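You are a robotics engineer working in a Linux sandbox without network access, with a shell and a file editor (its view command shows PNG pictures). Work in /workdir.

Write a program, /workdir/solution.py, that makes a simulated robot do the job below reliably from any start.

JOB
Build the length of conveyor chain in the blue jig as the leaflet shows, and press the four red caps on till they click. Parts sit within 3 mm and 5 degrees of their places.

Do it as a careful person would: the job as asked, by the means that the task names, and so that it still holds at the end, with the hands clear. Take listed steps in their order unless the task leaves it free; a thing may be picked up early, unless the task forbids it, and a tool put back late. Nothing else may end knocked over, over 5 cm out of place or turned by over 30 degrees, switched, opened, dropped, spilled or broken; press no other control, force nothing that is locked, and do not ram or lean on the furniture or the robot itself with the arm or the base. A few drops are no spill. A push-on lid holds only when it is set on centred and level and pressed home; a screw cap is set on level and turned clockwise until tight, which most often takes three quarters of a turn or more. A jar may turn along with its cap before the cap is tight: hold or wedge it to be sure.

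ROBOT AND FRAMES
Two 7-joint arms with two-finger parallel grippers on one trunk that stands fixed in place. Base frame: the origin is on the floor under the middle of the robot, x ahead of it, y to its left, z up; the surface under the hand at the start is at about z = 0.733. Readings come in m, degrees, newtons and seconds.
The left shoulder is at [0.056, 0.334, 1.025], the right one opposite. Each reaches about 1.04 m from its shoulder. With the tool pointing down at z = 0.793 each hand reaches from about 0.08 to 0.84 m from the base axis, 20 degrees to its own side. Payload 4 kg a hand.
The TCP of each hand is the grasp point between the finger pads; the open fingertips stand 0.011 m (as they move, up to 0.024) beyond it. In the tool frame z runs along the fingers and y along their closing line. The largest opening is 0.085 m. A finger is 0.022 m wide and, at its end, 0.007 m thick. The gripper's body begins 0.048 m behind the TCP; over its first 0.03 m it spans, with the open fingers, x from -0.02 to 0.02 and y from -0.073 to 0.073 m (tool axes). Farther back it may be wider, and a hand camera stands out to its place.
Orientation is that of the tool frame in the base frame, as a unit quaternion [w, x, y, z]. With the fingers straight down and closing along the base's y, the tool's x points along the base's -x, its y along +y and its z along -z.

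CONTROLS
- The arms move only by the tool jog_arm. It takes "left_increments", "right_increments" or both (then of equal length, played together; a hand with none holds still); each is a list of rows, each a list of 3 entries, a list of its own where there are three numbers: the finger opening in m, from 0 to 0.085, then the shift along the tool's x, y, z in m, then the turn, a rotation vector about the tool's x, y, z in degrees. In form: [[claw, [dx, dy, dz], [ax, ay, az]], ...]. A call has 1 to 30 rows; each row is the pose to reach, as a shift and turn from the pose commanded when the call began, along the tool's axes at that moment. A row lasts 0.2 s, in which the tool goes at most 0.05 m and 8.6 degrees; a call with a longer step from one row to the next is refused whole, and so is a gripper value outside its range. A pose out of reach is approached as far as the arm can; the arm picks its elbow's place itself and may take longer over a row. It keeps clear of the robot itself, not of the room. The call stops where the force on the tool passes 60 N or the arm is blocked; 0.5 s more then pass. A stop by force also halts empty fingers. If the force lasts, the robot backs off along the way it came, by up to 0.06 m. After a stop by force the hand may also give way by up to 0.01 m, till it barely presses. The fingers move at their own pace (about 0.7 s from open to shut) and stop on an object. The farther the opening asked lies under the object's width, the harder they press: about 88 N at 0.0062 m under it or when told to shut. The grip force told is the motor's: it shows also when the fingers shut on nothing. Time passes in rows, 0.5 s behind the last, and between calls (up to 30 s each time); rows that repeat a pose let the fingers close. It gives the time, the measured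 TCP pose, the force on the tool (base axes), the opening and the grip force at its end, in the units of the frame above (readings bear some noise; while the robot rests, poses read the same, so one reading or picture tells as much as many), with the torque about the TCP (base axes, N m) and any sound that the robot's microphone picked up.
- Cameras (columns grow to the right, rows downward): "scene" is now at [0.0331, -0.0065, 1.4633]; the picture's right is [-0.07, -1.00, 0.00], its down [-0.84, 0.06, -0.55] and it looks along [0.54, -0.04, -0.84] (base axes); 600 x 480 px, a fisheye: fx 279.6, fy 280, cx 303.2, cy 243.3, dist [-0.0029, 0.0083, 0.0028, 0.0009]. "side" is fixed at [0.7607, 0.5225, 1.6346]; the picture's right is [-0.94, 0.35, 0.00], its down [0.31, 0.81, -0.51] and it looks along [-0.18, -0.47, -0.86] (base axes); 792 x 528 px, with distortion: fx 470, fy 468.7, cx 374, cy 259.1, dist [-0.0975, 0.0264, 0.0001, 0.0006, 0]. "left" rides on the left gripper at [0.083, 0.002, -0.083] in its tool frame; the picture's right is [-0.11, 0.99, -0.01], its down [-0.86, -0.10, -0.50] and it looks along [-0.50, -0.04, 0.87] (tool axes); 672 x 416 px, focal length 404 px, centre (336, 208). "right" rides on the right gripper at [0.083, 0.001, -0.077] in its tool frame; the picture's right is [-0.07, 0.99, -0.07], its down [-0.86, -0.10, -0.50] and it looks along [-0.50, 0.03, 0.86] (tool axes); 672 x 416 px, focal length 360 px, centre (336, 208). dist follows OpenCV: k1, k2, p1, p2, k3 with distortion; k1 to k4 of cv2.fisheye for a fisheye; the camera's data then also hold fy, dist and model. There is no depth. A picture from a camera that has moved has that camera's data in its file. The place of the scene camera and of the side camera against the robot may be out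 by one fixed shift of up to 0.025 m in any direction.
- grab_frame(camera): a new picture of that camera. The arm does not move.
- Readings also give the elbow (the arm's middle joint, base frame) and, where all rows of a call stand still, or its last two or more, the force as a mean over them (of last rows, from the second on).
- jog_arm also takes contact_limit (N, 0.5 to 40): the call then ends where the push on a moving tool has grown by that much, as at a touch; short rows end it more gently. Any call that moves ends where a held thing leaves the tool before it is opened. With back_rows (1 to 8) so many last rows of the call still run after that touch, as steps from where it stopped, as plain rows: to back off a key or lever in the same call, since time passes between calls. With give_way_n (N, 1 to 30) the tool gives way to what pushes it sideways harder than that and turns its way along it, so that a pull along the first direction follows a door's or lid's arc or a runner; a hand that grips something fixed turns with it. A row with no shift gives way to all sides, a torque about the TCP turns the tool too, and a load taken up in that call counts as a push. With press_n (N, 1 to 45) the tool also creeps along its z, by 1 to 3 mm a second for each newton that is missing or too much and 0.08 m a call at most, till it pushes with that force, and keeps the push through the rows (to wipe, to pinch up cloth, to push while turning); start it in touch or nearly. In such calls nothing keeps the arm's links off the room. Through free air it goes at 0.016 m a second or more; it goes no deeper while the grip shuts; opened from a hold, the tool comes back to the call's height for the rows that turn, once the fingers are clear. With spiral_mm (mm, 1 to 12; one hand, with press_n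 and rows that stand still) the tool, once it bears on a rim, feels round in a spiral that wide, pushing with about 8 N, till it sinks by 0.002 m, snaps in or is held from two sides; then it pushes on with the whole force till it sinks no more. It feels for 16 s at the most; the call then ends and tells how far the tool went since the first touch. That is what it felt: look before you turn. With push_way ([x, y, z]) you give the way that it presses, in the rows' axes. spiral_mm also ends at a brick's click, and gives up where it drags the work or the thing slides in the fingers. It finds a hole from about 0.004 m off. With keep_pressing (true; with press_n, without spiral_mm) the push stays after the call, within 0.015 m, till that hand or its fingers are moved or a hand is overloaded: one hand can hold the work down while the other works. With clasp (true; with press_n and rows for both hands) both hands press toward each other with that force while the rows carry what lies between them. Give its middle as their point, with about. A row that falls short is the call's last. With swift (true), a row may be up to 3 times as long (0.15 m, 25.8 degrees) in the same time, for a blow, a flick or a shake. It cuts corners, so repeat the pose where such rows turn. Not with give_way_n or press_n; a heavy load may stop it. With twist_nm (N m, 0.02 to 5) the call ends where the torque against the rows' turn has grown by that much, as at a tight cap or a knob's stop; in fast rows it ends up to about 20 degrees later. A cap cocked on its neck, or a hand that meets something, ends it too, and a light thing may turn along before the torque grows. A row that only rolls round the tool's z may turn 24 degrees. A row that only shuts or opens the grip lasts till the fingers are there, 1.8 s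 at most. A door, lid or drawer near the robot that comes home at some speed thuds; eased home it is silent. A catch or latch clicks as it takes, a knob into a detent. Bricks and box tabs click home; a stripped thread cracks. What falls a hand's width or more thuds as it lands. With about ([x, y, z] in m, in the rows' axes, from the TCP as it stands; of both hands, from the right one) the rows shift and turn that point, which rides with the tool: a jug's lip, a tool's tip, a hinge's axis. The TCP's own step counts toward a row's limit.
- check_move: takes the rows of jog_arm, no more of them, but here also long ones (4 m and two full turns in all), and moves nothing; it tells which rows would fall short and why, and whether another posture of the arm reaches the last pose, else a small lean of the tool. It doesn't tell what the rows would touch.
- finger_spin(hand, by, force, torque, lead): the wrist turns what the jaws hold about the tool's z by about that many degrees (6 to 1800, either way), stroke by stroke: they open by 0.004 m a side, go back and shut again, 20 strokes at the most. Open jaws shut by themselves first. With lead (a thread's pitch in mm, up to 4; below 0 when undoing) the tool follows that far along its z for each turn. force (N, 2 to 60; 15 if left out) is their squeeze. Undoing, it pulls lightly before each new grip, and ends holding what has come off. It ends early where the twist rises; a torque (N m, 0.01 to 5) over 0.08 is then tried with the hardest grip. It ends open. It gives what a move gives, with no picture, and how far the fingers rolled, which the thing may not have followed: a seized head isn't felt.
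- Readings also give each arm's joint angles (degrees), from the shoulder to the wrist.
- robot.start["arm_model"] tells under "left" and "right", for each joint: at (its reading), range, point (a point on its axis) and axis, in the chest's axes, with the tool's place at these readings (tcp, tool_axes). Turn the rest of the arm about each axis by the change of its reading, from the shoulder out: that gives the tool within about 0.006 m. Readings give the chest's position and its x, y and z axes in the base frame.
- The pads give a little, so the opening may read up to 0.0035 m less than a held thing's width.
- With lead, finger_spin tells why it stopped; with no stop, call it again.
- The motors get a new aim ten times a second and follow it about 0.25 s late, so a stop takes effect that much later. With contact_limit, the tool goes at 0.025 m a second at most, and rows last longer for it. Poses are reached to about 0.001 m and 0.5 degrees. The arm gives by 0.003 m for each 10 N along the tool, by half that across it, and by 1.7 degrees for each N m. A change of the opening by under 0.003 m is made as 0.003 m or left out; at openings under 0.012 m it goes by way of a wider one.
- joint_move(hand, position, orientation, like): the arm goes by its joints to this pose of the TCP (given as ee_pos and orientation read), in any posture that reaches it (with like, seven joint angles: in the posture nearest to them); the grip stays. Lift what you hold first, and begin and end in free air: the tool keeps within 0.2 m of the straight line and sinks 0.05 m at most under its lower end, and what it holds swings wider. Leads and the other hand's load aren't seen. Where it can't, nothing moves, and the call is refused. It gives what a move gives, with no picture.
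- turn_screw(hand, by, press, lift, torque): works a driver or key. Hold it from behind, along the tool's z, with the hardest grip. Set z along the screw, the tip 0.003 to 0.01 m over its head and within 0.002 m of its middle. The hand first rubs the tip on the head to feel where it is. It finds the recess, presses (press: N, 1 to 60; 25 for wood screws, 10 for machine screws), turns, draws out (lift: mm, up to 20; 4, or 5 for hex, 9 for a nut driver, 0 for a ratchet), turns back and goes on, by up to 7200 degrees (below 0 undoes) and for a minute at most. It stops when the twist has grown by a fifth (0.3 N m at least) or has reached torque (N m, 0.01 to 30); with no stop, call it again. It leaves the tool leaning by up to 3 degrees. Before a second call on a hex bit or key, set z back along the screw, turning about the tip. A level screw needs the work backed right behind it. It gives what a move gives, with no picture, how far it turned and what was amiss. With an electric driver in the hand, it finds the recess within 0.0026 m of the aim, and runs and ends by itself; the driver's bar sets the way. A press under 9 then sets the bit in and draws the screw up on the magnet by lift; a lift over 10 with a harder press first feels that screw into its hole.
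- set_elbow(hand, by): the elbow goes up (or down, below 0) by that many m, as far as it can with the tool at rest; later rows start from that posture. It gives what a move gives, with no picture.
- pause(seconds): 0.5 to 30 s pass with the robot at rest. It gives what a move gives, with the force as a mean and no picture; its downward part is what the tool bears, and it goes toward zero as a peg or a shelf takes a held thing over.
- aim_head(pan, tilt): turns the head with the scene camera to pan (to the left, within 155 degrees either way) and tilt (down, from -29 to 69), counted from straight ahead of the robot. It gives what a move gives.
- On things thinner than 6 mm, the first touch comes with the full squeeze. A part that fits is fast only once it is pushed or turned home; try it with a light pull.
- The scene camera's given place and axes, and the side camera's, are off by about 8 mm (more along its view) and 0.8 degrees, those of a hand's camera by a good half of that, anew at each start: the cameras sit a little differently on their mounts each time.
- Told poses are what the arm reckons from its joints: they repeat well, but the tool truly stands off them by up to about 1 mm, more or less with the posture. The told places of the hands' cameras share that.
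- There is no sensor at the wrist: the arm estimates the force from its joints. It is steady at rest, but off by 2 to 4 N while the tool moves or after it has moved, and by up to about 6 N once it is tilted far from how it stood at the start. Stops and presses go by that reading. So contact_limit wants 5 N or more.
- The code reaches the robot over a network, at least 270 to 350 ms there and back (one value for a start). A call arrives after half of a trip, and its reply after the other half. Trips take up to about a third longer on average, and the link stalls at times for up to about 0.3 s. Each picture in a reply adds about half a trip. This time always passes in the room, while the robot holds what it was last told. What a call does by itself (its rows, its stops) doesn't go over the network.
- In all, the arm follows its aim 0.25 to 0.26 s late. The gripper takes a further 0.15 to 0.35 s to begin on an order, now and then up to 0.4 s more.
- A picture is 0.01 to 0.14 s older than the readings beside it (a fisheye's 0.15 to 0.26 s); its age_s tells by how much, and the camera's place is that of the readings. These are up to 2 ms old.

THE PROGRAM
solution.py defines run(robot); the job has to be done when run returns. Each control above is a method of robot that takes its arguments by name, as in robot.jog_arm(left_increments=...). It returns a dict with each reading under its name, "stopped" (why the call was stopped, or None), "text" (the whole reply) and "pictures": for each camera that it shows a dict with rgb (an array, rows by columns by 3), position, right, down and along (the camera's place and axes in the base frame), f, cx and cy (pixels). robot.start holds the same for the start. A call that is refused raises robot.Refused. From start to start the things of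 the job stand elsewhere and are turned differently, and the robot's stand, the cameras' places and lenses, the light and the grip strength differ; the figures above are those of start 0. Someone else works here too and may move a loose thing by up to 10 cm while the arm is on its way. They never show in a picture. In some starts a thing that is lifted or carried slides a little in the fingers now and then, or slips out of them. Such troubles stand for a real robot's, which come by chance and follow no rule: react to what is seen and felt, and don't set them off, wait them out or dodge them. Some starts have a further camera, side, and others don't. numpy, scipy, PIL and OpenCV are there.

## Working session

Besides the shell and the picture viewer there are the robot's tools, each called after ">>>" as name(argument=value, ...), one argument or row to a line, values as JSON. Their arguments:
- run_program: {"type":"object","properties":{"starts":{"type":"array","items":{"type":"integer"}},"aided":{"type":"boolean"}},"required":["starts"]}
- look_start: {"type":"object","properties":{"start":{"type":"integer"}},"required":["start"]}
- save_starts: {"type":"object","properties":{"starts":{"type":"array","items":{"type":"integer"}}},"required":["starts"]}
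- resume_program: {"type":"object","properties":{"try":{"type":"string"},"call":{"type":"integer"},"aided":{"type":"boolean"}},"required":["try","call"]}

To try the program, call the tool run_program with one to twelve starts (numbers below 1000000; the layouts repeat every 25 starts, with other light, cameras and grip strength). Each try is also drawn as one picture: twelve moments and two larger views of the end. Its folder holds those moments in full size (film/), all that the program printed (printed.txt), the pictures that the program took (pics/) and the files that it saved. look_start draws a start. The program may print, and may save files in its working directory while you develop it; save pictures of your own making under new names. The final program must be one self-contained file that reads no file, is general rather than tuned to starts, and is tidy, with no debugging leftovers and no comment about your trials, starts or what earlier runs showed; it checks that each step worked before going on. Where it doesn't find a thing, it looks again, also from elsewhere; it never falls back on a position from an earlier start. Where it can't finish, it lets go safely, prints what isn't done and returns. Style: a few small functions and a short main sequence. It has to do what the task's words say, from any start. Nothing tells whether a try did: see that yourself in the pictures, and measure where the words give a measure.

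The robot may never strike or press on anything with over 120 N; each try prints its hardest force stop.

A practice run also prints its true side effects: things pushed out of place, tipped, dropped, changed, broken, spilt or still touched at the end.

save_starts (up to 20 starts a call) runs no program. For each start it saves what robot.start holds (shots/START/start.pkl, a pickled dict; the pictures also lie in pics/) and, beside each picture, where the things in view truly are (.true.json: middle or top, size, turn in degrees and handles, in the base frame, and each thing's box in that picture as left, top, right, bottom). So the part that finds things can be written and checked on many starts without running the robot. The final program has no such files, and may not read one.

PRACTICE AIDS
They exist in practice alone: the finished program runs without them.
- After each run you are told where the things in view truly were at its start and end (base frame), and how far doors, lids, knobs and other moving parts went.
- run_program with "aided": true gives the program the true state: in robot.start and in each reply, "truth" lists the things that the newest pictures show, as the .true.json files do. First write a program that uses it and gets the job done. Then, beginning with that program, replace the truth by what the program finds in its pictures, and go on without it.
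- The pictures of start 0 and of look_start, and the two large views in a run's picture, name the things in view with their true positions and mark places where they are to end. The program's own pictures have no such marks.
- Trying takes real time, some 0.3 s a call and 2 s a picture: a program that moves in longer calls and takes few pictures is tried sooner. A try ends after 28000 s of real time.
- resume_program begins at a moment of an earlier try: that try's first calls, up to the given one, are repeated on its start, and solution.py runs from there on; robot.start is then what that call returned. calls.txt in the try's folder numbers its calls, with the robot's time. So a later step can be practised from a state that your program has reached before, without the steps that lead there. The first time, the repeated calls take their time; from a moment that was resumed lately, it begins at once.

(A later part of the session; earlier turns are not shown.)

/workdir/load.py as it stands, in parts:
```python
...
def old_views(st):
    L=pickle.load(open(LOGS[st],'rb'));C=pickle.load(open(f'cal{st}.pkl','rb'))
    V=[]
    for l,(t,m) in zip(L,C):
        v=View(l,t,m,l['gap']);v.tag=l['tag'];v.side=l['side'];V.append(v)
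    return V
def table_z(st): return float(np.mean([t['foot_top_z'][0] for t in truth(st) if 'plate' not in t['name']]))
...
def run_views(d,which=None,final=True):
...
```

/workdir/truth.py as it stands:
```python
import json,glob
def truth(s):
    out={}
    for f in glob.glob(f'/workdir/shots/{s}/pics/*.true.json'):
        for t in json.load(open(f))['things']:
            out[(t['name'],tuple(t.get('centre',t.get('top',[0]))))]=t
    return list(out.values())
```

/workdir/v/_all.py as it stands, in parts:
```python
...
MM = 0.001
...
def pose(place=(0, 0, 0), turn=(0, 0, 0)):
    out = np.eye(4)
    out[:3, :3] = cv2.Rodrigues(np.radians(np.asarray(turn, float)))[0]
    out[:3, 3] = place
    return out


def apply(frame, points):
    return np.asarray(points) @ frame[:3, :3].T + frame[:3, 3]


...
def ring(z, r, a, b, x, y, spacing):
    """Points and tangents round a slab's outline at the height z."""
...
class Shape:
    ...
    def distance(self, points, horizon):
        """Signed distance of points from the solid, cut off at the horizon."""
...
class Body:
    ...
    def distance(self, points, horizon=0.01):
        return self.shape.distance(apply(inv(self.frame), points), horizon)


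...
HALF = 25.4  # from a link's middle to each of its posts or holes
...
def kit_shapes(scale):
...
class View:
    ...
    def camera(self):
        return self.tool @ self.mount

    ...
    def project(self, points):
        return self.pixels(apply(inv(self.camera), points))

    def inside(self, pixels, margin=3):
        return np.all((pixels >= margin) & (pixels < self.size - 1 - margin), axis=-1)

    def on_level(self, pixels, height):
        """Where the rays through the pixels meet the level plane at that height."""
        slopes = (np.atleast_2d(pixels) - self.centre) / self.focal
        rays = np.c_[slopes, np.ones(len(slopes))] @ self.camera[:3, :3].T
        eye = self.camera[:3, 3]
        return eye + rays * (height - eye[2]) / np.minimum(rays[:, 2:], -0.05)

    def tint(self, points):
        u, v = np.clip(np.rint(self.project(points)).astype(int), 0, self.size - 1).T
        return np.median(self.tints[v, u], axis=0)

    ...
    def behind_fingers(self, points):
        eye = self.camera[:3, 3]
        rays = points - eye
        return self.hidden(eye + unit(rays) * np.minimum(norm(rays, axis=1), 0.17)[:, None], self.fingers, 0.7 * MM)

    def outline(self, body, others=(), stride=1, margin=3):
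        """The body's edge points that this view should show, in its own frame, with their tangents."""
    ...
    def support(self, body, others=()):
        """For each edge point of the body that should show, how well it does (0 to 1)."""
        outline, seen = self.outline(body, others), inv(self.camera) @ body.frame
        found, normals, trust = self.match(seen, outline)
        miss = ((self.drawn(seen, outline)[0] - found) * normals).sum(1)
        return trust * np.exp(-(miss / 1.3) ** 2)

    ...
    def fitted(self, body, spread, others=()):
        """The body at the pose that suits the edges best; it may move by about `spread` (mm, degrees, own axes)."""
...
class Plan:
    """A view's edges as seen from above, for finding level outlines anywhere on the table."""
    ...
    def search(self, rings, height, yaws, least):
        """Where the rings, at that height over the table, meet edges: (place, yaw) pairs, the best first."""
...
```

View /workdir/v/a.png

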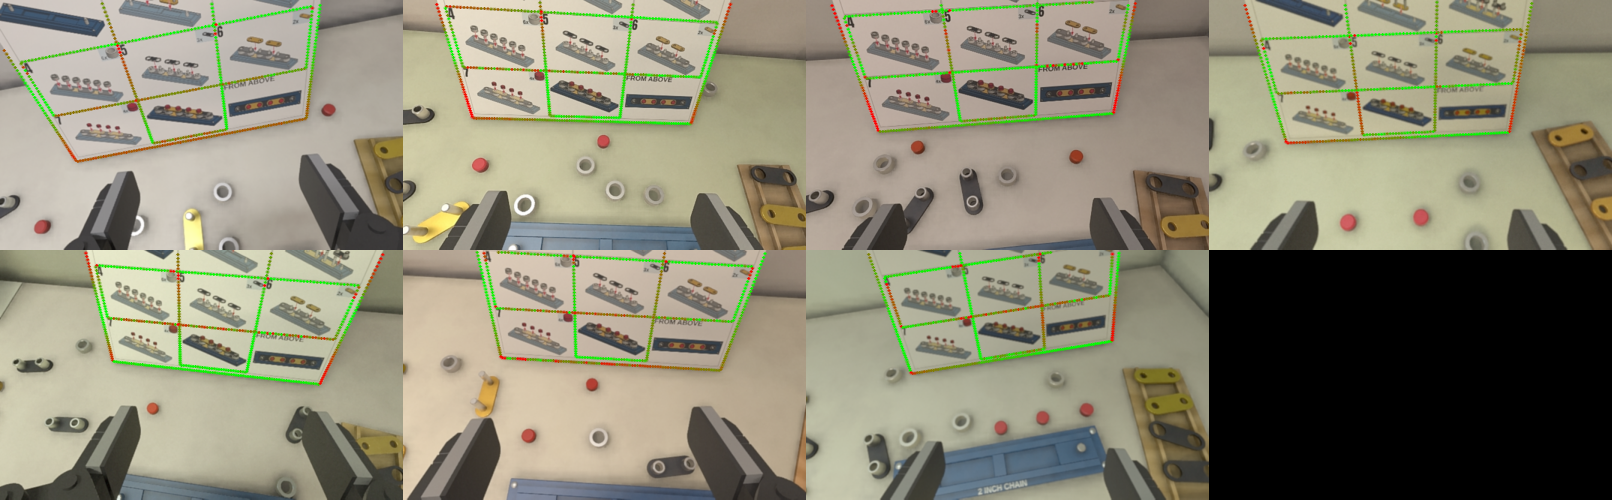

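```bash
cd /workdir && cat > t3.py <<'EOF'
from load import *
KN={'chain roller':'roller','retaining cap':'cap'}
SPOTS={'roller':ring(16,13,0,0,0,0,10)[0],'cap':ring(14,5,0,0,0,0,8)[0]}
PL=np.array([(0,0,4.7),(0,9,4.7),(0,-9,4.7),(8,9,4.7),(-8,9,4.7),(8,-9,4.7),(-8,-9,4.7)])
R=[]
def sets():
    for st in(0,1,2,4,5,6,7):
        V,c=run_views(f'009_start{st}');yield st,V,c['jig'],c['scale']
    for st,j,s in((24,(0.6057,-0.0452,90.6),.99),(3,(0.5843,-0.0408,96.5),.932),(9,(0.5971,-0.0972,82.1),1.075)):
        yield st,old_views(st),pose((*j[:2],table_z(st)),(0,0,j[2])),s
for st,V,jf,sc in sets():
    SH=kit_shapes(sc);tz=jf[2,3];jig=Body('jig',SH['jig'],jf);T=truth(st);t0=time.time();ts=0
    for vi,v in enumerate(V):
        t1=time.time();plan=Plan(v,tz,(.25,-.58),(1.02,.52));k=sc*MM
        C=[(p,y,[('pin link',0),('bush link',0),('inner plate',.015),('outer plate',.015),('inner plate',0),('outer plate',0)],.011) for p,y in plan.search([(14.85*k,HALF*k)],.011,np.arange(0,180,7.5),.45)]
        C+=[(p,y,[('roller',0)],16*k) for p,y in plan.search([(15.7*k,0),(10.3*k,0)],16*k,[0],.5)]
        C+=[(p,y,[('cap',0)],9*k) for p,y in plan.search([(11.25*k,0)],9*k,[0],.4)]
        ts+=time.time()-t1
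        for ci,(p,y,kinds,h) in enumerate(C):
            if jig.distance(np.array([[p[0],p[1],tz+.005]]))[0]<.005 or not v.inside(v.project(p)) or v.behind_fingers(p[None])[0]: continue
            if p[0]>jf[0,3]+.26 and abs(p[1]-jf[1,3])<.22: continue
            for kind,lv in kinds:
                top=tz+lv+(4.7*k if len(kinds)>1 else h);q=v.on_level(v.project(p),top)[0]
                b=Body(kind,SH[kind],pose((q[0],q[1],tz+lv),(0,0,y)))
                ti=v.tint(apply(b.frame,SPOTS.get(kind,PL)*k))
                if kind=='cap' and ti[0]<.2: continue
                b=v.fitted(b,[3,3,0,0,0,5*(len(kinds)>1)],[jig]);s=v.support(b,[jig]);ti=v.tint(apply(b.frame,SPOTS.get(kind,PL)*k))
                full=len(v.outline(b,margin=-1000)[0])
                near=min(T,key=lambda t:norm(np.array(t['centre'][:2])-b.frame[:2,3]));d=norm(np.array(near['centre'][:2])-b.frame[:2,3])
                R.append(dict(st=st,vi=vi,ci=ci,kind=kind,lv=lv,sup=s.mean() if len(s) else 0,vis=len(s)/full,tint=ti,true=KN.get(near['name'],near['name'])==kind and d<.004 and(lv>0)==('plate' in kind),d=d,near=near['name'],p=b.frame[:3,3],px=v.project(b.middle),dist=norm(v.camera[:3,3]-b.middle)))
        for t in T:
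            c=np.array(t['centre']);kind=KN.get(t['name'],t['name']);b=Body(kind,SH[kind],pose((*c[:2],tz+.015*('plate' in kind)),(0,0,t['yaw'])))
            if v.inside(v.project(c)) and len(v.outline(b,[jig])[0])>.8*len(v.outline(b,margin=-1000)[0]) and not any(r['st']==st and r['vi']==vi and r['true'] and norm(r['p'][:2]-c[:2])<.005 for r in R): print('miss',st,vi,kind,c,v.project(c).round())
    print(st,len(V),round((time.time()-t0)/len(V),2),round(ts/len(V),2))
pickle.dump(R,open('v/R.pkl','wb'))
EOF
python3 t3.py; cat > t4.py <<'EOF'
import pickle,numpy as np
R=pickle.load(open('v/R.pkl','rb'));q=lambda a:np.quantile(a,[0,.03,.1,.5,.9,.97,1],axis=0).round(2).T.tolist()
for k in('pin link','bush link','inner plate','outer plate','roller','cap'):
    T=[r for r in R if r['kind']==k and r['vis']>.7 and (r['true'] or k=='cap' and r['tint'][0]>.45)]
    print(k,len(T),'sup',q([r['sup'] for r in T]),'\n  tint',q([r['tint'] for r in T]),'\n  err',q([r['d']*1e3 for r in T if r['true']] or [0]))
    F=[r for r in R if r['kind']==k and r['vis']>.7 and not r['true'] and r['d']>.02];print('  false far',len(F),q([r['sup'] for r in F] or [0]))
    if k not in('cap','roller'):
        mate={'pin link':'outer plate','outer plate':'pin link','bush link':'inner plate','inner plate':'bush link'}[k]
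        print('  margin all',q([r['sup']-max(o['sup'] for o in R if o is not r and(o['st'],o['vi'],o['ci'])==(r['st'],r['vi'],r['ci'])) for r in T]))
EOF
python3 t4.py
```

```text
miss 0 0 pin link [0.659 0.066 0.755] [236. 142.]
miss 0 0 bush link [0.42  0.002 0.745] [319. 356.]
miss 0 0 bush link [0.621 0.264 0.745] [ 56. 196.]
miss 0 0 roller [0.719 0.012 0.741] [283.  86.]
miss 0 0 roller [0.636 0.012 0.741] [291. 161.]
miss 0 0 roller [ 0.504 -0.108  0.741] [410. 269.]
miss 0 0 roller [0.678 0.158 0.741] [153. 135.]
miss 0 0 roller [ 0.406 -0.152  0.741] [457. 352.]
miss 0 0 inner plate [ 0.599 -0.279  0.752] [557. 168.]
miss 0 0 inner plate [ 0.714 -0.281  0.752] [549.  64.]
miss 0 0 outer plate [ 0.649 -0.283  0.752] [556. 123.]
miss 0 0 outer plate [ 0.765 -0.284  0.752] [547.  18.]
miss 0 1 pin link [0.659 0.066 0.755] [439.  47.]
miss 0 1 roller [0.719 0.012 0.741] [547. 105.]
miss 0 1 roller [ 0.504 -0.108  0.741] [294. 373.]
miss 0 2 pin link [0.659 0.066 0.755] [219.  97.]
miss 0 2 roller [0.636 0.012 0.741] [309. 111.]
miss 0 2 roller [ 0.504 -0.108  0.741] [547. 227.]
miss 0 2 roller [0.678 0.158 0.741] [ 87. 126.]
miss 0 3 roller [0.719 0.012 0.741] [ 51. 233.]
miss 0 3 roller [0.636 0.012 0.741] [ 23. 309.]
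miss 0 3 inner plate [ 0.599 -0.279  0.752] [283. 397.]
miss 0 3 inner plate [ 0.714 -0.281  0.752] [306. 279.]
miss 0 3 outer plate [ 0.649 -0.283  0.752] [296. 344.]
miss 0 3 outer plate [ 0.765 -0.284  0.752] [317. 233.]
miss 0 4 bush link [0.42  0.002 0.745] [103. 267.]
miss 0 4 roller [0.636 0.012 0.741] [40. 68.]
miss 0 4 roller [ 0.504 -0.108  0.741] [186. 186.]
miss 0 4 roller [ 0.406 -0.152  0.741] [240. 263.]
miss 0 4 inner plate [ 0.544 -0.278  0.752] [337. 136.]
miss 0 4 inner plate [ 0.599 -0.279  0.752] [333.  82.]
miss 0 4 outer plate [ 0.649 -0.283  0.752] [333.  28.]
miss 0 5 pin link [0.659 0.066 0.755] [231. 136.]
miss 0 5 bush link [0.42  0.002 0.745] [324. 374.]
miss 0 5 bush link [0.621 0.264 0.745] [ 45. 197.]
miss 0 5 roller [0.719 0.012 0.741] [283.  71.]
miss 0 5 roller [0.636 0.012 0.741] [292. 155.]
miss 0 5 roller [ 0.504 -0.108  0.741] [428. 277.]
miss 0 5 roller [0.678 0.158 0.741] [144. 129.]
miss 0 5 roller [ 0.406 -0.152  0.741] [484. 374.]
miss 0 5 inner plate [ 0.544 -0.278  0.752] [611. 219.]
miss 0 5 inner plate [ 0.714 -0.281  0.752] [597.  35.]
miss 0 5 outer plate [ 0.649 -0.283  0.752] [606. 105.]
miss 0 6 pin link [0.659 0.066 0.755] [177. 162.]
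miss 0 6 pin link [0.484 0.171 0.755] [461. 380.]
miss 0 6 roller [0.719 0.012 0.741] [76. 36.]
miss 0 6 roller [0.636 0.012 0.741] [237.  62.]
miss 0 7 pin link [0.659 0.066 0.755] [351.  48.]
miss 0 7 roller [0.636 0.012 0.741] [434. 106.]
miss 0 8 roller [0.719 0.012 0.741] [372. 320.]
miss 0 9 bush link [0.621 0.264 0.745] [275. 389.]
miss 0 9 bush link [0.721 0.412 0.745] [154. 255.]
miss 0 9 roller [0.678 0.158 0.741] [399. 345.]
miss 0 10 pin link [0.484 0.171 0.755] [394. 184.]
miss 0 10 bush link [0.42  0.002 0.745] [565. 226.]
miss 0 10 bush link [0.621 0.264 0.745] [280.  46.]
miss 0 10 roller [0.432 0.317 0.741] [257. 244.]
0 11 4.21 0.06
miss 1 0 pin link [0.578 0.193 0.749] [ 93. 203.]
miss 1 0 pin link [0.665 0.178 0.749] [119. 113.]
miss 1 0 bush link [0.536 0.055 0.738] [244. 252.]
miss 1 0 bush link [0.693 0.272 0.738] [29. 86.]
miss 1 0 roller [ 0.451 -0.105  0.733] [412. 347.]
miss 1 0 roller [ 0.71  -0.165  0.733] [467.  89.]
miss 1 0 roller [0.69  0.052 0.733] [256.  99.]
miss 1 0 roller [ 0.716 -0.097  0.733] [402.  81.]
miss 1 0 roller [ 0.759 -0.044  0.733] [352.  40.]
miss 1 1 roller [ 0.451 -0.105  0.733] [ 41. 255.]
miss 1 1 roller [ 0.71  -0.165  0.733] [501. 247.]
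miss 1 1 roller [ 0.716 -0.097  0.733] [489. 132.]
miss 1 1 cap [ 0.81  -0.076  0.732] [640.  57.]
miss 1 2 roller [ 0.71  -0.165  0.733] [394.  60.]
miss 1 2 roller [0.69  0.052 0.733] [ 65. 148.]
miss 1 2 roller [ 0.716 -0.097  0.733] [295.  70.]
miss 1 2 roller [ 0.759 -0.044  0.733] [206.  32.]
miss 1 3 roller [ 0.71  -0.165  0.733] [217. 327.]
miss 1 3 roller [ 0.759 -0.044  0.733] [ 75. 308.]
miss 1 3 inner plate [ 0.747 -0.392  0.743] [440. 230.]
miss 1 3 outer plate [ 0.678 -0.389  0.743] [463. 299.]
miss 1 3 cap [ 0.81  -0.076  0.732] [109. 247.]
miss 1 4 roller [ 0.451 -0.105  0.733] [175. 213.]
miss 1 4 inner plate [ 0.486 -0.393  0.743] [459. 186.]
miss 1 4 inner plate [ 0.554 -0.391  0.743] [462. 118.]
miss 1 4 outer plate [ 0.616 -0.399  0.743] [474.  54.]
miss 1 5 pin link [0.578 0.193 0.749] [105. 205.]
miss 1 5 pin link [0.665 0.178 0.749] [126. 115.]
miss 1 5 bush link [0.536 0.055 0.738] [253. 252.]
miss 1 5 bush link [0.693 0.272 0.738] [34. 86.]
miss 1 5 roller [ 0.451 -0.105  0.733] [410. 339.]
miss 1 5 roller [ 0.71  -0.165  0.733] [469.  91.]
miss 1 5 roller [0.69  0.052 0.733] [262. 101.]
miss 1 5 roller [ 0.716 -0.097  0.733] [406.  83.]
miss 1 5 roller [ 0.759 -0.044  0.733] [357.  40.]
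miss 1 6 bush link [0.536 0.055 0.738] [421. 381.]
miss 1 6 roller [ 0.451 -0.105  0.733] [637. 185.]
miss 1 6 roller [0.69  0.052 0.733] [190. 314.]
miss 1 6 roller [ 0.716 -0.097  0.733] [205.  57.]
miss 1 6 roller [ 0.759 -0.044  0.733] [105. 129.]
miss 1 7 bush link [0.536 0.055 0.738] [ 97. 284.]
miss 1 7 roller [ 0.71  -0.165  0.733] [518. 128.]
miss 1 7 roller [0.69  0.052 0.733] [208.  68.]
miss 1 7 roller [ 0.716 -0.097  0.733] [425.  94.]
miss 1 7 roller [ 0.759 -0.044  0.733] [367.  28.]
miss 1 8 roller [ 0.71  -0.165  0.733] [417. 325.]
miss 1 8 roller [0.69  0.052 0.733] [205. 343.]
miss 1 8 roller [ 0.716 -0.097  0.733] [353. 318.]
miss 1 8 roller [ 0.759 -0.044  0.733] [304. 278.]
miss 1 8 inner plate [ 0.747 -0.392  0.743] [617. 293.]
miss 1 8 outer plate [ 0.678 -0.389  0.743] [637. 359.]
miss 1 8 cap [ 0.81  -0.076  0.732] [334. 236.]
miss 1 9 pin link [0.665 0.178 0.749] [363. 352.]
miss 1 9 bush link [0.693 0.272 0.738] [276. 294.]
miss 1 9 bush link [0.851 0.297 0.738] [300. 148.]
miss 1 9 roller [ 0.716 -0.097  0.733] [639. 377.]
miss 1 9 roller [ 0.759 -0.044  0.733] [590. 318.]
miss 1 9 cap [ 0.81  -0.076  0.732] [621. 279.]
miss 1 10 pin link [0.578 0.193 0.749] [381.  97.]
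miss 1 10 bush link [0.536 0.055 0.738] [506. 145.]
miss 1 10 roller [ 0.451 -0.105  0.733] [630. 226.]
1 11 3.31 0.06
miss 2 0 bush link [0.725 0.008 0.743] [313.  57.]
miss 2 0 bush link [0.696 0.092 0.743] [226.  76.]
miss 2 0 bush link [0.711 0.261 0.743] [59. 43.]
miss 2 0 roller [ 0.448 -0.029  0.739] [320. 336.]
miss 2 0 roller [ 0.416 -0.091  0.739] [379. 375.]
miss 2 0 roller [ 0.745 -0.05   0.739] [372.  46.]
miss 2 0 roller [0.701 0.168 0.739] [153.  65.]
miss 2 0 roller [ 0.536 -0.081  0.739] [381. 253.]
miss 2 0 inner plate [ 0.488 -0.268  0.748] [567. 323.]
miss 2 0 inner plate [ 0.719 -0.305  0.748] [623.  95.]
miss 2 0 inner plate [ 0.605 -0.289  0.748] [598. 206.]
miss 2 0 outer plate [ 0.66  -0.305  0.748] [618. 153.]
miss 2 0 outer plate [ 0.546 -0.284  0.748] [588. 265.]
miss 2 1 roller [ 0.448 -0.029  0.739] [ 46. 137.]
miss 2 1 roller [ 0.416 -0.091  0.739] [ 29. 248.]
miss 2 1 roller [ 0.745 -0.05   0.739] [575.  89.]
miss 2 1 roller [ 0.536 -0.081  0.739] [217. 202.]
miss 2 2 bush link [0.725 0.008 0.743] [180.  33.]
miss 2 2 bush link [0.696 0.092 0.743] [47. 90.]
miss 2 2 roller [ 0.536 -0.081  0.739] [362. 304.]
miss 2 3 bush link [0.725 0.008 0.743] [ 39. 167.]
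miss 2 3 roller [ 0.745 -0.05   0.739] [100. 171.]
miss 2 3 inner plate [ 0.719 -0.305  0.748] [313. 278.]
miss 2 3 inner plate [ 0.605 -0.289  0.748] [250. 391.]
miss 2 3 outer plate [ 0.66  -0.305  0.748] [290. 338.]
miss 2 4 roller [ 0.448 -0.029  0.739] [110. 196.]
miss 2 4 roller [ 0.416 -0.091  0.739] [168. 231.]
miss 2 4 roller [ 0.536 -0.081  0.739] [159. 117.]
miss 2 4 inner plate [ 0.488 -0.268  0.748] [337. 184.]
miss 2 4 inner plate [ 0.605 -0.289  0.748] [372.  67.]
miss 2 4 outer plate [ 0.546 -0.284  0.748] [359. 129.]
miss 2 5 pin link [0.519 0.187 0.753] [ 96. 276.]
miss 2 5 bush link [0.725 0.008 0.743] [295.  58.]
miss 2 5 bush link [0.696 0.092 0.743] [209.  89.]
miss 2 5 bush link [0.711 0.261 0.743] [35. 78.]
miss 2 5 roller [ 0.448 -0.029  0.739] [340. 348.]
miss 2 5 roller [ 0.416 -0.091  0.739] [410. 383.]
miss 2 5 roller [0.772 0.155 0.739] [148.  19.]
miss 2 5 roller [ 0.745 -0.05   0.739] [353.  40.]
miss 2 5 roller [0.701 0.168 0.739] [133.  87.]
miss 2 5 roller [ 0.536 -0.081  0.739] [393. 249.]
miss 2 5 inner plate [ 0.488 -0.268  0.748] [604. 297.]
miss 2 5 inner plate [ 0.719 -0.305  0.748] [616.  54.]
miss 2 5 inner plate [ 0.605 -0.289  0.748] [613. 170.]
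miss 2 5 outer plate [ 0.66  -0.305  0.748] [623. 113.]
miss 2 5 outer plate [ 0.546 -0.284  0.748] [614. 233.]
miss 2 6 bush link [0.725 0.008 0.743] [104. 193.]
miss 2 6 roller [ 0.448 -0.029  0.739] [622. 245.]
miss 2 6 roller [ 0.745 -0.05   0.739] [87. 73.]
miss 2 6 roller [ 0.536 -0.081  0.739] [496. 112.]
miss 2 7 roller [ 0.536 -0.081  0.739] [401. 339.]
miss 2 8 bush link [0.725 0.008 0.743] [273. 313.]
miss 2 8 roller [0.772 0.155 0.739] [129. 272.]
miss 2 8 roller [ 0.745 -0.05   0.739] [334. 292.]
miss 2 8 inner plate [ 0.719 -0.305  0.748] [610. 308.]
miss 2 8 outer plate [ 0.66  -0.305  0.748] [636. 375.]
miss 2 9 bush link [0.725 0.008 0.743] [577. 336.]
miss 2 9 bush link [0.711 0.261 0.743] [290. 283.]
miss 2 9 roller [0.772 0.155 0.739] [416. 248.]
miss 2 9 roller [ 0.745 -0.05   0.739] [644. 330.]
miss 2 9 roller [0.701 0.168 0.739] [388. 320.]
miss 2 10 pin link [0.378 0.065 0.753] [506. 290.]
miss 2 10 pin link [0.519 0.187 0.753] [380. 148.]
miss 2 10 roller [ 0.448 -0.029  0.739] [596. 215.]
miss 2 10 roller [ 0.416 -0.091  0.739] [655. 244.]
miss 2 10 roller [ 0.536 -0.081  0.739] [654. 123.]
2 11 4.08 0.05
miss 4 0 pin link [0.542 0.207 0.744] [ 58. 215.]
miss 4 0 roller [0.632 0.166 0.729] [129. 126.]
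miss 4 0 roller [ 0.739 -0.084  0.729] [400.  50.]
miss 4 0 roller [ 0.536 -0.182  0.729] [485. 265.]
miss 4 0 roller [ 0.652 -0.086  0.729] [395. 135.]
miss 4 0 roller [0.525 0.028 0.729] [262. 254.]
miss 4 0 inner plate [ 0.59  -0.321  0.74 ] [636. 223.]
miss 4 0 inner plate [ 0.649 -0.307  0.74 ] [623. 161.]
miss 4 0 inner plate [ 0.768 -0.278  0.74 ] [597.  41.]
miss 4 0 outer plate [ 0.709 -0.292  0.74 ] [609.  99.]
miss 4 1 roller [ 0.739 -0.084  0.729] [624. 251.]
miss 4 1 roller [ 0.652 -0.086  0.729] [477. 277.]
miss 4 1 roller [0.525 0.028 0.729] [224. 114.]
miss 4 2 roller [ 0.536 -0.182  0.729] [621. 223.]
miss 4 2 roller [ 0.652 -0.086  0.729] [427.  76.]
miss 4 2 roller [0.525 0.028 0.729] [281. 299.]
miss 4 3 roller [ 0.739 -0.084  0.729] [110. 304.]
miss 4 3 inner plate [ 0.649 -0.307  0.74 ] [377. 363.]
miss 4 3 inner plate [ 0.768 -0.278  0.74 ] [321. 237.]
miss 4 3 outer plate [ 0.709 -0.292  0.74 ] [347. 297.]
miss 4 3 outer plate [ 0.826 -0.259  0.74 ] [292. 185.]
miss 4 4 roller [ 0.536 -0.182  0.729] [254. 120.]
miss 4 4 roller [0.525 0.028 0.729] [ 33. 107.]
miss 4 4 inner plate [ 0.59  -0.321  0.74 ] [405.  78.]
miss 4 5 pin link [0.542 0.207 0.744] [ 68. 240.]
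miss 4 5 roller [0.632 0.166 0.729] [130. 149.]
miss 4 5 roller [ 0.739 -0.084  0.729] [390.  52.]
miss 4 5 roller [ 0.536 -0.182  0.729] [493. 262.]
miss 4 5 roller [ 0.652 -0.086  0.729] [391. 137.]
miss 4 5 roller [0.525 0.028 0.729] [265. 266.]
miss 4 5 inner plate [ 0.649 -0.307  0.74 ] [632. 143.]
miss 4 5 inner plate [ 0.768 -0.278  0.74 ] [594.  22.]
miss 4 5 outer plate [ 0.709 -0.292  0.74 ] [612.  81.]
miss 4 6 roller [0.525 0.028 0.729] [446. 192.]
miss 4 7 roller [0.632 0.166 0.729] [162.  57.]
miss 4 7 roller [ 0.652 -0.086  0.729] [576. 133.]
miss 4 7 roller [0.525 0.028 0.729] [320. 288.]
miss 4 8 roller [0.781 0.269 0.729] [ 76. 251.]
miss 4 8 roller [ 0.739 -0.084  0.729] [433. 305.]
miss 4 8 outer plate [ 0.826 -0.259  0.74 ] [603. 224.]
miss 4 9 bush link [0.81  0.374 0.734] [210. 156.]
miss 4 9 bush link [0.721 0.345 0.734] [201. 246.]
miss 4 9 roller [0.781 0.269 0.729] [301. 212.]
miss 4 10 pin link [0.387 0.204 0.744] [361. 287.]
miss 4 10 pin link [0.542 0.207 0.744] [363. 120.]
miss 4 10 bush link [0.543 0.295 0.734] [268. 117.]
miss 4 10 roller [0.632 0.166 0.729] [412.  21.]
miss 4 10 roller [0.525 0.028 0.729] [556. 145.]
4 11 3.13 0.05
miss 5 0 pin link [0.592 0.29  0.745] [ 42. 181.]
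miss 5 0 bush link [0.733 0.153 0.735] [184.  71.]
miss 5 0 bush link [ 0.749 -0.288  0.735] [565.  73.]
miss 5 0 roller [0.582 0.143 0.73 ] [180. 199.]
miss 5 0 roller [ 0.522 -0.095  0.73 ] [391. 264.]
miss 5 0 roller [0.419 0.077 0.73 ] [224. 355.]
miss 5 0 roller [ 0.503 -0.022  0.73 ] [323. 278.]
miss 5 0 roller [ 0.642 -0.249  0.73 ] [532. 163.]
miss 5 1 bush link [ 0.749 -0.288  0.735] [599. 374.]
miss 5 1 roller [ 0.522 -0.095  0.73 ] [202. 163.]
miss 5 1 roller [ 0.503 -0.022  0.73 ] [144.  57.]
miss 5 1 roller [ 0.642 -0.249  0.73 ] [427. 346.]
miss 5 2 roller [ 0.522 -0.095  0.73 ] [319. 332.]
miss 5 2 roller [ 0.642 -0.249  0.73 ] [490. 122.]
miss 5 3 bush link [ 0.749 -0.288  0.735] [310. 244.]
miss 5 3 roller [0.908 0.166 0.73 ] [51. 52.]
miss 5 3 roller [ 0.642 -0.249  0.73 ] [238. 330.]
miss 5 3 inner plate [ 0.662 -0.407  0.74 ] [396. 362.]
miss 5 3 outer plate [ 0.714 -0.414  0.74 ] [415. 311.]
miss 5 4 roller [ 0.522 -0.095  0.73 ] [187. 146.]
miss 5 4 roller [0.419 0.077 0.73 ] [ 46. 226.]
miss 5 4 roller [ 0.503 -0.022  0.73 ] [125. 159.]
miss 5 4 roller [ 0.642 -0.249  0.73 ] [324.  43.]
miss 5 4 inner plate [ 0.662 -0.407  0.74 ] [471.  25.]
miss 5 4 inner plate [ 0.539 -0.376  0.74 ] [433. 141.]
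miss 5 4 inner plate [ 0.6   -0.392  0.74 ] [452.  85.]
miss 5 4 outer plate [ 0.484 -0.365  0.74 ] [420. 190.]
miss 5 5 pin link [0.592 0.29  0.745] [ 42. 190.]
miss 5 5 bush link [0.733 0.153 0.735] [173.  64.]
miss 5 5 bush link [ 0.749 -0.288  0.735] [587.  52.]
miss 5 5 roller [0.582 0.143 0.73 ] [181. 202.]
miss 5 5 roller [ 0.522 -0.095  0.73 ] [395. 262.]
miss 5 5 roller [0.419 0.077 0.73 ] [237. 350.]
miss 5 5 roller [ 0.503 -0.022  0.73 ] [328. 278.]
miss 5 5 roller [ 0.642 -0.249  0.73 ] [543. 154.]
miss 5 6 roller [ 0.522 -0.095  0.73 ] [487. 190.]
miss 5 6 roller [ 0.503 -0.022  0.73 ] [471. 303.]
miss 5 7 roller [0.582 0.143 0.73 ] [ 24. 140.]
miss 5 7 roller [ 0.522 -0.095  0.73 ] [323. 332.]
miss 5 7 roller [ 0.642 -0.249  0.73 ] [614. 215.]
< truncated lines 277-336 >
...0.744] [133. 235.]
miss 6 8 bush link [ 0.676 -0.137  0.735] [449. 359.]
miss 6 8 roller [0.883 0.248 0.73 ] [ 79. 189.]
miss 6 8 roller [ 0.727 -0.023  0.73 ] [326. 313.]
miss 6 9 pin link [0.701 0.307 0.744] [245. 287.]
miss 6 9 pin link [0.816 0.173 0.744] [408. 199.]
miss 6 9 bush link [0.682 0.177 0.735] [380. 338.]
miss 6 9 roller [0.883 0.248 0.73 ] [346. 131.]
miss 6 10 roller [ 0.498 -0.075  0.73 ] [634. 160.]
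6 11 4.08 0.07
miss 7 0 pin link [0.507 0.254 0.761] [ 48. 247.]
miss 7 0 bush link [0.674 0.248 0.751] [81. 89.]
miss 7 0 bush link [0.576 0.268 0.751] [ 51. 180.]
miss 7 0 roller [0.704 0.197 0.746] [136.  69.]
miss 7 0 roller [ 0.574 -0.032  0.746] [336. 209.]
miss 7 0 roller [0.736 0.109 0.746] [221.  48.]
miss 7 0 roller [ 0.57  -0.13   0.746] [426. 221.]
miss 7 0 inner plate [ 0.614 -0.253  0.756] [547. 191.]
miss 7 0 inner plate [ 0.669 -0.256  0.756] [554. 140.]
miss 7 0 inner plate [ 0.724 -0.251  0.756] [553.  89.]
miss 7 0 outer plate [ 0.78  -0.257  0.756] [562.  39.]
miss 7 1 roller [ 0.574 -0.032  0.746] [201. 265.]
miss 7 1 roller [ 0.831 -0.065  0.746] [612. 251.]
miss 7 2 roller [0.704 0.197 0.746] [ 32. 178.]
miss 7 2 roller [0.736 0.109 0.746] [174. 115.]
miss 7 2 roller [ 0.57  -0.13   0.746] [588. 303.]
miss 7 3 roller [ 0.831 -0.065  0.746] [161. 113.]
miss 7 3 inner plate [ 0.614 -0.253  0.756] [227. 357.]
miss 7 3 inner plate [ 0.669 -0.256  0.756] [253. 302.]
miss 7 3 inner plate [ 0.724 -0.251  0.756] [270. 249.]
miss 7 3 outer plate [ 0.78  -0.257  0.756] [296. 203.]
miss 7 3 outer plate [ 0.838 -0.253  0.756] [311. 156.]
miss 7 4 roller [ 0.574 -0.032  0.746] [119.  79.]
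miss 7 4 roller [ 0.57  -0.13   0.746] [214.  93.]
miss 7 4 inner plate [ 0.614 -0.253  0.756] [335.  60.]
miss 7 5 pin link [0.507 0.254 0.761] [ 58. 270.]
miss 7 5 bush link [0.674 0.248 0.751] [ 88. 118.]
miss 7 5 bush link [0.576 0.268 0.751] [ 61. 205.]
miss 7 5 roller [0.704 0.197 0.746] [137.  94.]
miss 7 5 roller [ 0.574 -0.032  0.746] [337. 211.]
miss 7 5 roller [0.736 0.109 0.746] [214.  66.]
miss 7 5 roller [ 0.57  -0.13   0.746] [433. 216.]
miss 7 5 inner plate [ 0.614 -0.253  0.756] [562. 172.]
miss 7 5 inner plate [ 0.669 -0.256  0.756] [562. 118.]
miss 7 5 inner plate [ 0.724 -0.251  0.756] [554.  66.]
miss 7 5 outer plate [ 0.78  -0.257  0.756] [557.  15.]
miss 7 6 roller [ 0.574 -0.032  0.746] [539.  70.]
miss 7 6 roller [0.736 0.109 0.746] [210. 229.]
miss 7 7 bush link [0.674 0.248 0.751] [ 84. 109.]
miss 7 7 roller [0.704 0.197 0.746] [168.  93.]
miss 7 7 roller [ 0.574 -0.032  0.746] [443. 384.]
miss 7 7 roller [0.736 0.109 0.746] [295.  82.]
miss 7 8 bush link [0.674 0.248 0.751] [115. 340.]
miss 7 8 roller [0.704 0.197 0.746] [174. 314.]
miss 7 8 roller [0.835 0.273 0.746] [145. 209.]
miss 7 8 roller [0.736 0.109 0.746] [259. 288.]
miss 7 8 roller [ 0.831 -0.065  0.746] [415. 216.]
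miss 7 8 inner plate [ 0.724 -0.251  0.756] [616. 307.]
miss 7 8 outer plate [ 0.78  -0.257  0.756] [604. 255.]
miss 7 8 outer plate [ 0.838 -0.253  0.756] [584. 208.]
miss 7 9 bush link [0.674 0.248 0.751] [288. 312.]
miss 7 9 bush link [0.686 0.403 0.751] [157. 257.]
miss 7 9 roller [0.704 0.197 0.746] [347. 298.]
miss 7 9 roller [0.835 0.273 0.746] [317. 168.]
miss 7 9 roller [0.736 0.109 0.746] [442. 293.]
miss 7 9 roller [ 0.831 -0.065  0.746] [638. 252.]
miss 7 10 pin link [0.507 0.254 0.761] [310. 163.]
miss 7 10 pin link [0.581 0.365 0.761] [204.  92.]
miss 7 10 bush link [0.576 0.268 0.751] [298.  98.]
miss 7 10 roller [ 0.574 -0.032  0.746] [593.  97.]
7 11 3.97 0.07
miss 24 0 roller [ 0.53  -0.059  0.747] [ 69. 207.]
miss 24 0 roller [ 0.497 -0.195  0.747] [216. 236.]
miss 24 0 roller [ 0.512 -0.402  0.747] [427. 211.]
miss 24 0 roller [ 0.684 -0.089  0.747] [99. 47.]
miss 24 0 inner plate [ 0.679 -0.305  0.756] [323.  44.]
miss 24 0 inner plate [ 0.619 -0.304  0.756] [324. 105.]
miss 24 0 outer plate [ 0.558 -0.293  0.756] [315. 168.]
miss 24 1 roller [ 0.684 -0.089  0.747] [ 97. 310.]
miss 24 1 inner plate [ 0.679 -0.305  0.756] [332. 304.]
miss 24 1 inner plate [ 0.619 -0.304  0.756] [334. 371.]
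miss 24 1 inner plate [ 0.794 -0.325  0.756] [348. 182.]
miss 24 1 outer plate [ 0.737 -0.32   0.756] [345. 241.]
miss 24 2 bush link [0.692 0.083 0.752] [76. 81.]
miss 24 2 roller [ 0.53  -0.059  0.747] [276. 289.]
miss 24 2 roller [ 0.497 -0.195  0.747] [455. 322.]
miss 24 2 roller [ 0.684 -0.089  0.747] [308.  89.]
miss 24 2 inner plate [ 0.679 -0.305  0.756] [580.  84.]
miss 24 2 inner plate [ 0.619 -0.304  0.756] [585. 159.]
miss 24 2 outer plate [ 0.558 -0.293  0.756] [577. 238.]
miss 24 3 roller [ 0.53  -0.059  0.747] [263. 328.]
miss 24 3 roller [ 0.684 -0.089  0.747] [308.  50.]
miss 24 4 bush link [0.692 0.083 0.752] [39. 68.]
miss 24 4 roller [ 0.53  -0.059  0.747] [256. 316.]
miss 24 4 roller [ 0.684 -0.089  0.747] [309.  81.]
miss 24 5 roller [ 0.53  -0.059  0.747] [106. 290.]
miss 24 5 roller [ 0.497 -0.195  0.747] [364. 330.]
miss 24 5 inner plate [ 0.619 -0.304  0.756] [590. 102.]
miss 24 5 outer plate [ 0.558 -0.293  0.756] [553. 224.]
miss 24 6 roller [ 0.497 -0.195  0.747] [113. 271.]
miss 24 7 roller [ 0.684 -0.089  0.747] [ 63. 191.]
miss 24 7 inner plate [ 0.619 -0.304  0.756] [492.  79.]
miss 24 7 outer plate [ 0.558 -0.293  0.756] [527. 203.]
miss 24 8 roller [ 0.53  -0.059  0.747] [ 52. 178.]
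miss 24 8 inner plate [ 0.679 -0.305  0.756] [606. 291.]
miss 24 9 roller [ 0.512 -0.402  0.747] [194. 182.]
miss 24 10 roller [ 0.512 -0.402  0.747] [194. 185.]
miss 24 11 roller [ 0.512 -0.402  0.747] [313.  81.]
miss 24 14 roller [ 0.684 -0.089  0.747] [135. 230.]
miss 24 15 inner plate [ 0.679 -0.305  0.756] [225. 105.]
miss 24 15 inner plate [ 0.619 -0.304  0.756] [226. 226.]
miss 24 16 inner plate [ 0.679 -0.305  0.756] [246. 147.]
miss 24 16 inner plate [ 0.619 -0.304  0.756] [239. 247.]
miss 24 16 outer plate [ 0.737 -0.32   0.756] [274.  68.]
miss 24 17 inner plate [ 0.679 -0.305  0.756] [405.  89.]
miss 24 17 inner plate [ 0.619 -0.304  0.756] [283. 136.]
miss 24 17 outer plate [ 0.737 -0.32   0.756] [533.  73.]
miss 24 17 outer plate [ 0.558 -0.293  0.756] [151. 163.]
miss 24 18 roller [ 0.53  -0.059  0.747] [257. 165.]
miss 24 18 roller [0.508 0.006 0.747] [123. 214.]
miss 24 18 roller [ 0.497 -0.195  0.747] [522. 220.]
miss 24 19 roller [ 0.53  -0.059  0.747] [260. 175.]
miss 24 19 roller [0.508 0.006 0.747] [128. 217.]
miss 24 19 roller [ 0.497 -0.195  0.747] [522. 219.]
miss 24 20 roller [ 0.53  -0.059  0.747] [355. 142.]
miss 24 20 roller [ 0.497 -0.195  0.747] [381. 378.]
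miss 24 21 pin link [0.456 0.333 0.762] [108. 283.]
miss 24 21 pin link [0.416 0.092 0.762] [371. 336.]
miss 24 21 bush link [0.692 0.083 0.752] [385.  37.]
miss 24 21 bush link [0.607 0.267 0.752] [190. 124.]
miss 24 21 roller [ 0.53  -0.059  0.747] [539. 210.]
miss 24 21 roller [0.508 0.006 0.747] [466. 233.]
miss 24 21 roller [0.707 0.147 0.747] [318.  25.]
miss 24 21 roller [ 0.684 -0.089  0.747] [569.  46.]
miss 24 22 bush link [0.692 0.083 0.752] [381. 307.]
miss 24 22 bush link [0.733 0.312 0.752] [136. 253.]
miss 24 22 roller [0.707 0.147 0.747] [311. 287.]
miss 24 23 bush link [0.692 0.083 0.752] [126.  78.]
miss 24 23 roller [ 0.53  -0.059  0.747] [304. 295.]
miss 24 23 roller [0.508 0.006 0.747] [216. 322.]
miss 24 23 roller [0.707 0.147 0.747] [52. 62.]
miss 24 23 roller [ 0.684 -0.089  0.747] [349.  91.]
miss 24 24 bush link [0.692 0.083 0.752] [55. 39.]
miss 24 24 roller [ 0.53  -0.059  0.747] [284. 337.]
miss 24 24 roller [ 0.684 -0.089  0.747] [351.  57.]
miss 24 25 bush link [0.692 0.083 0.752] [95. 71.]
miss 24 25 roller [ 0.53  -0.059  0.747] [279. 321.]
miss 24 25 roller [ 0.684 -0.089  0.747] [350.  85.]
miss 24 26 roller [ 0.53  -0.059  0.747] [439. 295.]
miss 24 26 roller [0.508 0.006 0.747] [314. 329.]
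miss 24 27 roller [ 0.53  -0.059  0.747] [529. 120.]
miss 24 27 roller [0.508 0.006 0.747] [541. 259.]
miss 24 28 roller [0.508 0.006 0.747] [210. 276.]
miss 24 28 roller [ 0.497 -0.195  0.747] [323. 399.]
miss 24 28 roller [ 0.684 -0.089  0.747] [532. 311.]
miss 24 29 bush link [0.692 0.083 0.752] [ 96. 236.]
miss 24 29 roller [ 0.53  -0.059  0.747] [527. 276.]
miss 24 30 pin link [0.456 0.333 0.762] [286. 223.]
miss 24 31 pin link [0.456 0.333 0.762] [288. 222.]
miss 24 32 pin link [0.456 0.333 0.762] [311. 231.]
miss 24 33 pin link [0.416 0.092 0.762] [351. 190.]
miss 24 33 roller [0.508 0.006 0.747] [511.  29.]
miss 24 34 pin link [0.416 0.092 0.762] [345. 191.]
miss 24 34 roller [0.508 0.006 0.747] [469.  25.]
miss 24 35 pin link [0.416 0.092 0.762] [311. 231.]
miss 24 35 roller [0.508 0.006 0.747] [112.  49.]
miss 24 36 bush link [0.692 0.083 0.752] [352. 192.]
miss 24 36 roller [0.707 0.147 0.747] [233. 163.]
miss 24 37 bush link [0.692 0.083 0.752] [333. 200.]
miss 24 37 roller [0.707 0.147 0.747] [212. 233.]
miss 24 37 roller [ 0.684 -0.089  0.747] [590.  99.]
miss 24 38 bush link [0.692 0.083 0.752] [309. 231.]
miss 24 38 roller [0.707 0.147 0.747] [289. 321.]
miss 24 39 bush link [0.607 0.267 0.752] [351. 191.]
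miss 24 40 bush link [0.607 0.267 0.752] [332. 202.]
miss 24 40 bush link [0.733 0.312 0.752] [181.  81.]
miss 24 40 roller [0.707 0.147 0.747] [419.  26.]
miss 24 41 bush link [0.607 0.267 0.752] [310. 228.]
24 42 1.97 0.03
miss 3 0 roller [0.784 0.009 0.739] [ 46. 221.]
miss 3 0 roller [ 0.816 -0.2    0.739] [244. 192.]
miss 3 0 inner plate [ 0.801 -0.306  0.747] [342. 202.]
miss 3 0 inner plate [ 0.632 -0.35   0.747] [392. 377.]
miss 3 0 inner plate [ 0.685 -0.333  0.747] [371. 317.]
miss 3 0 outer plate [ 0.749 -0.324  0.747] [360. 251.]
miss 3 1 roller [0.784 0.009 0.739] [274. 256.]
miss 3 1 roller [ 0.816 -0.2    0.739] [463. 229.]
miss 3 1 inner plate [ 0.801 -0.306  0.747] [566. 238.]
miss 3 1 outer plate [ 0.749 -0.324  0.747] [598. 285.]
miss 3 2 roller [0.484 0.001 0.739] [263. 317.]
miss 3 3 roller [0.504 0.045 0.739] [147. 285.]
miss 3 4 roller [ 0.478 -0.177  0.739] [260. 362.]
miss 3 4 roller [0.484 0.001 0.739] [86. 90.]
miss 3 5 roller [ 0.478 -0.177  0.739] [433. 318.]
miss 3 6 roller [ 0.816 -0.2    0.739] [117.  86.]
miss 3 6 inner plate [ 0.801 -0.306  0.747] [306. 108.]
miss 3 6 inner plate [ 0.685 -0.333  0.747] [358. 324.]
miss 3 6 outer plate [ 0.749 -0.324  0.747] [340. 205.]
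miss 3 7 inner plate [ 0.632 -0.35   0.747] [319. 102.]
miss 3 7 outer plate [ 0.577 -0.361  0.747] [340. 206.]
miss 3 8 bush link [0.739 0.265 0.743] [311. 261.]
miss 3 8 roller [0.784 0.009 0.739] [579. 214.]
miss 3 9 roller [0.784 0.009 0.739] [271. 257.]
miss 3 9 roller [ 0.816 -0.2    0.739] [474. 228.]
miss 3 9 inner plate [ 0.801 -0.306  0.747] [587. 238.]
miss 3 10 roller [ 0.478 -0.177  0.739] [509. 329.]
miss 3 10 roller [0.484 0.001 0.739] [258. 320.]
miss 3 11 roller [0.504 0.045 0.739] [139. 287.]
miss 3 12 roller [0.504 0.045 0.739] [404. 323.]
miss 3 12 roller [0.484 0.001 0.739] [480. 274.]
miss 3 13 roller [0.504 0.045 0.739] [289. 297.]
miss 3 13 roller [0.484 0.001 0.739] [347. 353.]
miss 3 14 pin link [0.619 0.203 0.752] [341. 202.]
miss 3 14 bush link [0.682 0.344 0.743] [72. 84.]
miss 3 15 pin link [0.521 0.241 0.752] [339. 203.]
miss 3 16 bush link [0.682 0.344 0.743] [339. 202.]
miss 3 16 bush link [0.739 0.265 0.743] [502.  83.]
miss 3 17 bush link [0.739 0.265 0.743] [340. 202.]
3 18 2.28 0.04
miss 9 0 bush link [ 0.797 -0.037  0.744] [ 64. 187.]
miss 9 0 roller [ 0.79  -0.124  0.739] [155. 202.]
miss 9 0 roller [ 0.715 -0.119  0.739] [130. 277.]
miss 9 0 roller [ 0.672 -0.077  0.739] [ 69. 322.]
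miss 9 0 inner plate [ 0.695 -0.379  0.747] [419. 316.]
miss 9 0 outer plate [ 0.639 -0.387  0.747] [430. 385.]
miss 9 1 bush link [0.88  0.17  0.744] [ 65. 160.]
miss 9 1 bush link [ 0.797 -0.037  0.744] [239. 238.]
miss 9 1 roller [0.775 0.038 0.739] [159. 254.]
miss 9 1 roller [ 0.79  -0.124  0.739] [324. 252.]
miss 9 1 roller [ 0.715 -0.119  0.739] [313. 324.]
miss 9 1 roller [ 0.672 -0.077  0.739] [260. 371.]
miss 9 1 inner plate [ 0.695 -0.379  0.747] [606. 363.]
miss 9 2 roller [ 0.715 -0.119  0.739] [326.  68.]
miss 9 2 roller [0.683 0.047 0.739] [99. 91.]
miss 9 2 roller [ 0.672 -0.077  0.739] [265. 118.]
miss 9 3 roller [ 0.715 -0.119  0.739] [322.  44.]
miss 9 3 roller [0.683 0.047 0.739] [56. 59.]
miss 9 3 roller [ 0.672 -0.077  0.739] [250.  87.]
miss 9 6 inner plate [ 0.695 -0.379  0.747] [328.  94.]
miss 9 6 inner plate [ 0.579 -0.391  0.747] [336. 334.]
miss 9 6 outer plate [ 0.639 -0.387  0.747] [336. 208.]
miss 9 7 bush link [0.88  0.17  0.744] [399. 137.]
miss 9 7 bush link [ 0.797 -0.037  0.744] [606. 199.]
miss 9 7 roller [0.775 0.038 0.739] [538. 223.]
miss 9 7 roller [0.749 0.234 0.739] [348. 257.]
miss 9 8 bush link [0.88  0.17  0.744] [ 70. 195.]
miss 9 8 bush link [ 0.797 -0.037  0.744] [249. 254.]
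miss 9 8 roller [0.775 0.038 0.739] [175. 279.]
miss 9 8 roller [ 0.79  -0.124  0.739] [333. 258.]
miss 9 8 roller [ 0.715 -0.119  0.739] [332. 330.]
miss 9 8 roller [ 0.672 -0.077  0.739] [287. 381.]
miss 9 9 roller [ 0.715 -0.119  0.739] [313.  78.]
miss 9 9 roller [0.683 0.047 0.739] [ 93. 124.]
miss 9 9 roller [ 0.672 -0.077  0.739] [259. 134.]
miss 9 10 roller [ 0.715 -0.119  0.739] [306.  52.]
miss 9 10 roller [0.683 0.047 0.739] [44. 95.]
miss 9 10 roller [ 0.672 -0.077  0.739] [241. 103.]
miss 9 11 roller [ 0.715 -0.119  0.739] [183.  35.]
miss 9 11 roller [ 0.672 -0.077  0.739] [226. 155.]
miss 9 12 roller [ 0.715 -0.119  0.739] [580.  79.]
miss 9 12 roller [ 0.672 -0.077  0.739] [466. 127.]
miss 9 13 pin link [0.595 0.184 0.755] [339. 217.]
miss 9 13 bush link [0.568 0.289 0.744] [140. 277.]
miss 9 13 roller [0.683 0.047 0.739] [575.  49.]
miss 9 14 pin link [ 0.462 -0.107  0.755] [339. 219.]
miss 9 15 pin link [0.595 0.184 0.755] [553. 154.]
miss 9 15 bush link [0.568 0.289 0.744] [340. 217.]
miss 9 16 bush link [0.88  0.17  0.744] [340. 218.]
miss 9 17 bush link [ 0.797 -0.037  0.744] [340. 217.]
miss 9 17 roller [0.775 0.038 0.739] [194. 266.]
miss 9 17 roller [ 0.79  -0.124  0.739] [505. 224.]
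9 18 1.17 0.04Traceback (most recent call last):
  File "/workdir/t4.py", line 5, in <module>
    print(k,len(T),'sup',q([r['sup'] for r in T]),'\n  tint',q([r['tint'] for r in T]),'\n  err',q([r['d']*1e3 for r in T if r['true']] or [0]))
                         ~^^^^^^^^^^^^^^^^^^^^^^^
  File "/workdir/t4.py", line 2, in <lambda>
    R=pickle.load(open('v/R.pkl','rb'));q=lambda a:np.quantile(a,[0,.03,.1,.5,.9,.97,1],axis=0).round(2).T.tolist()
                                                   ~~~~~~~~~~~^^^^^^^^^^^^^^^^^^^^^^^^^^^^^^^^^
    return _quantile_unchecked(
        a, q, axis, out, overwrite_input, method, keepdims, weights)
    return _ureduce(a,
                    func=_quantile_ureduce_func,
    ...<5 lines>...
                    overwrite_input=overwrite_input,
                    method=method)
    r = func(a, **kwargs)
    result = _quantile(arr,
                       quantiles=q,
    ...<2 lines>...
                       out=out,
                       weights=wgt)
    slices_having_nans = np.isnan(arr[-1, ...])
                                  ~~~^^^^^^^^^
IndexError: index -1 is out of bounds for axis 0 with size 0
```

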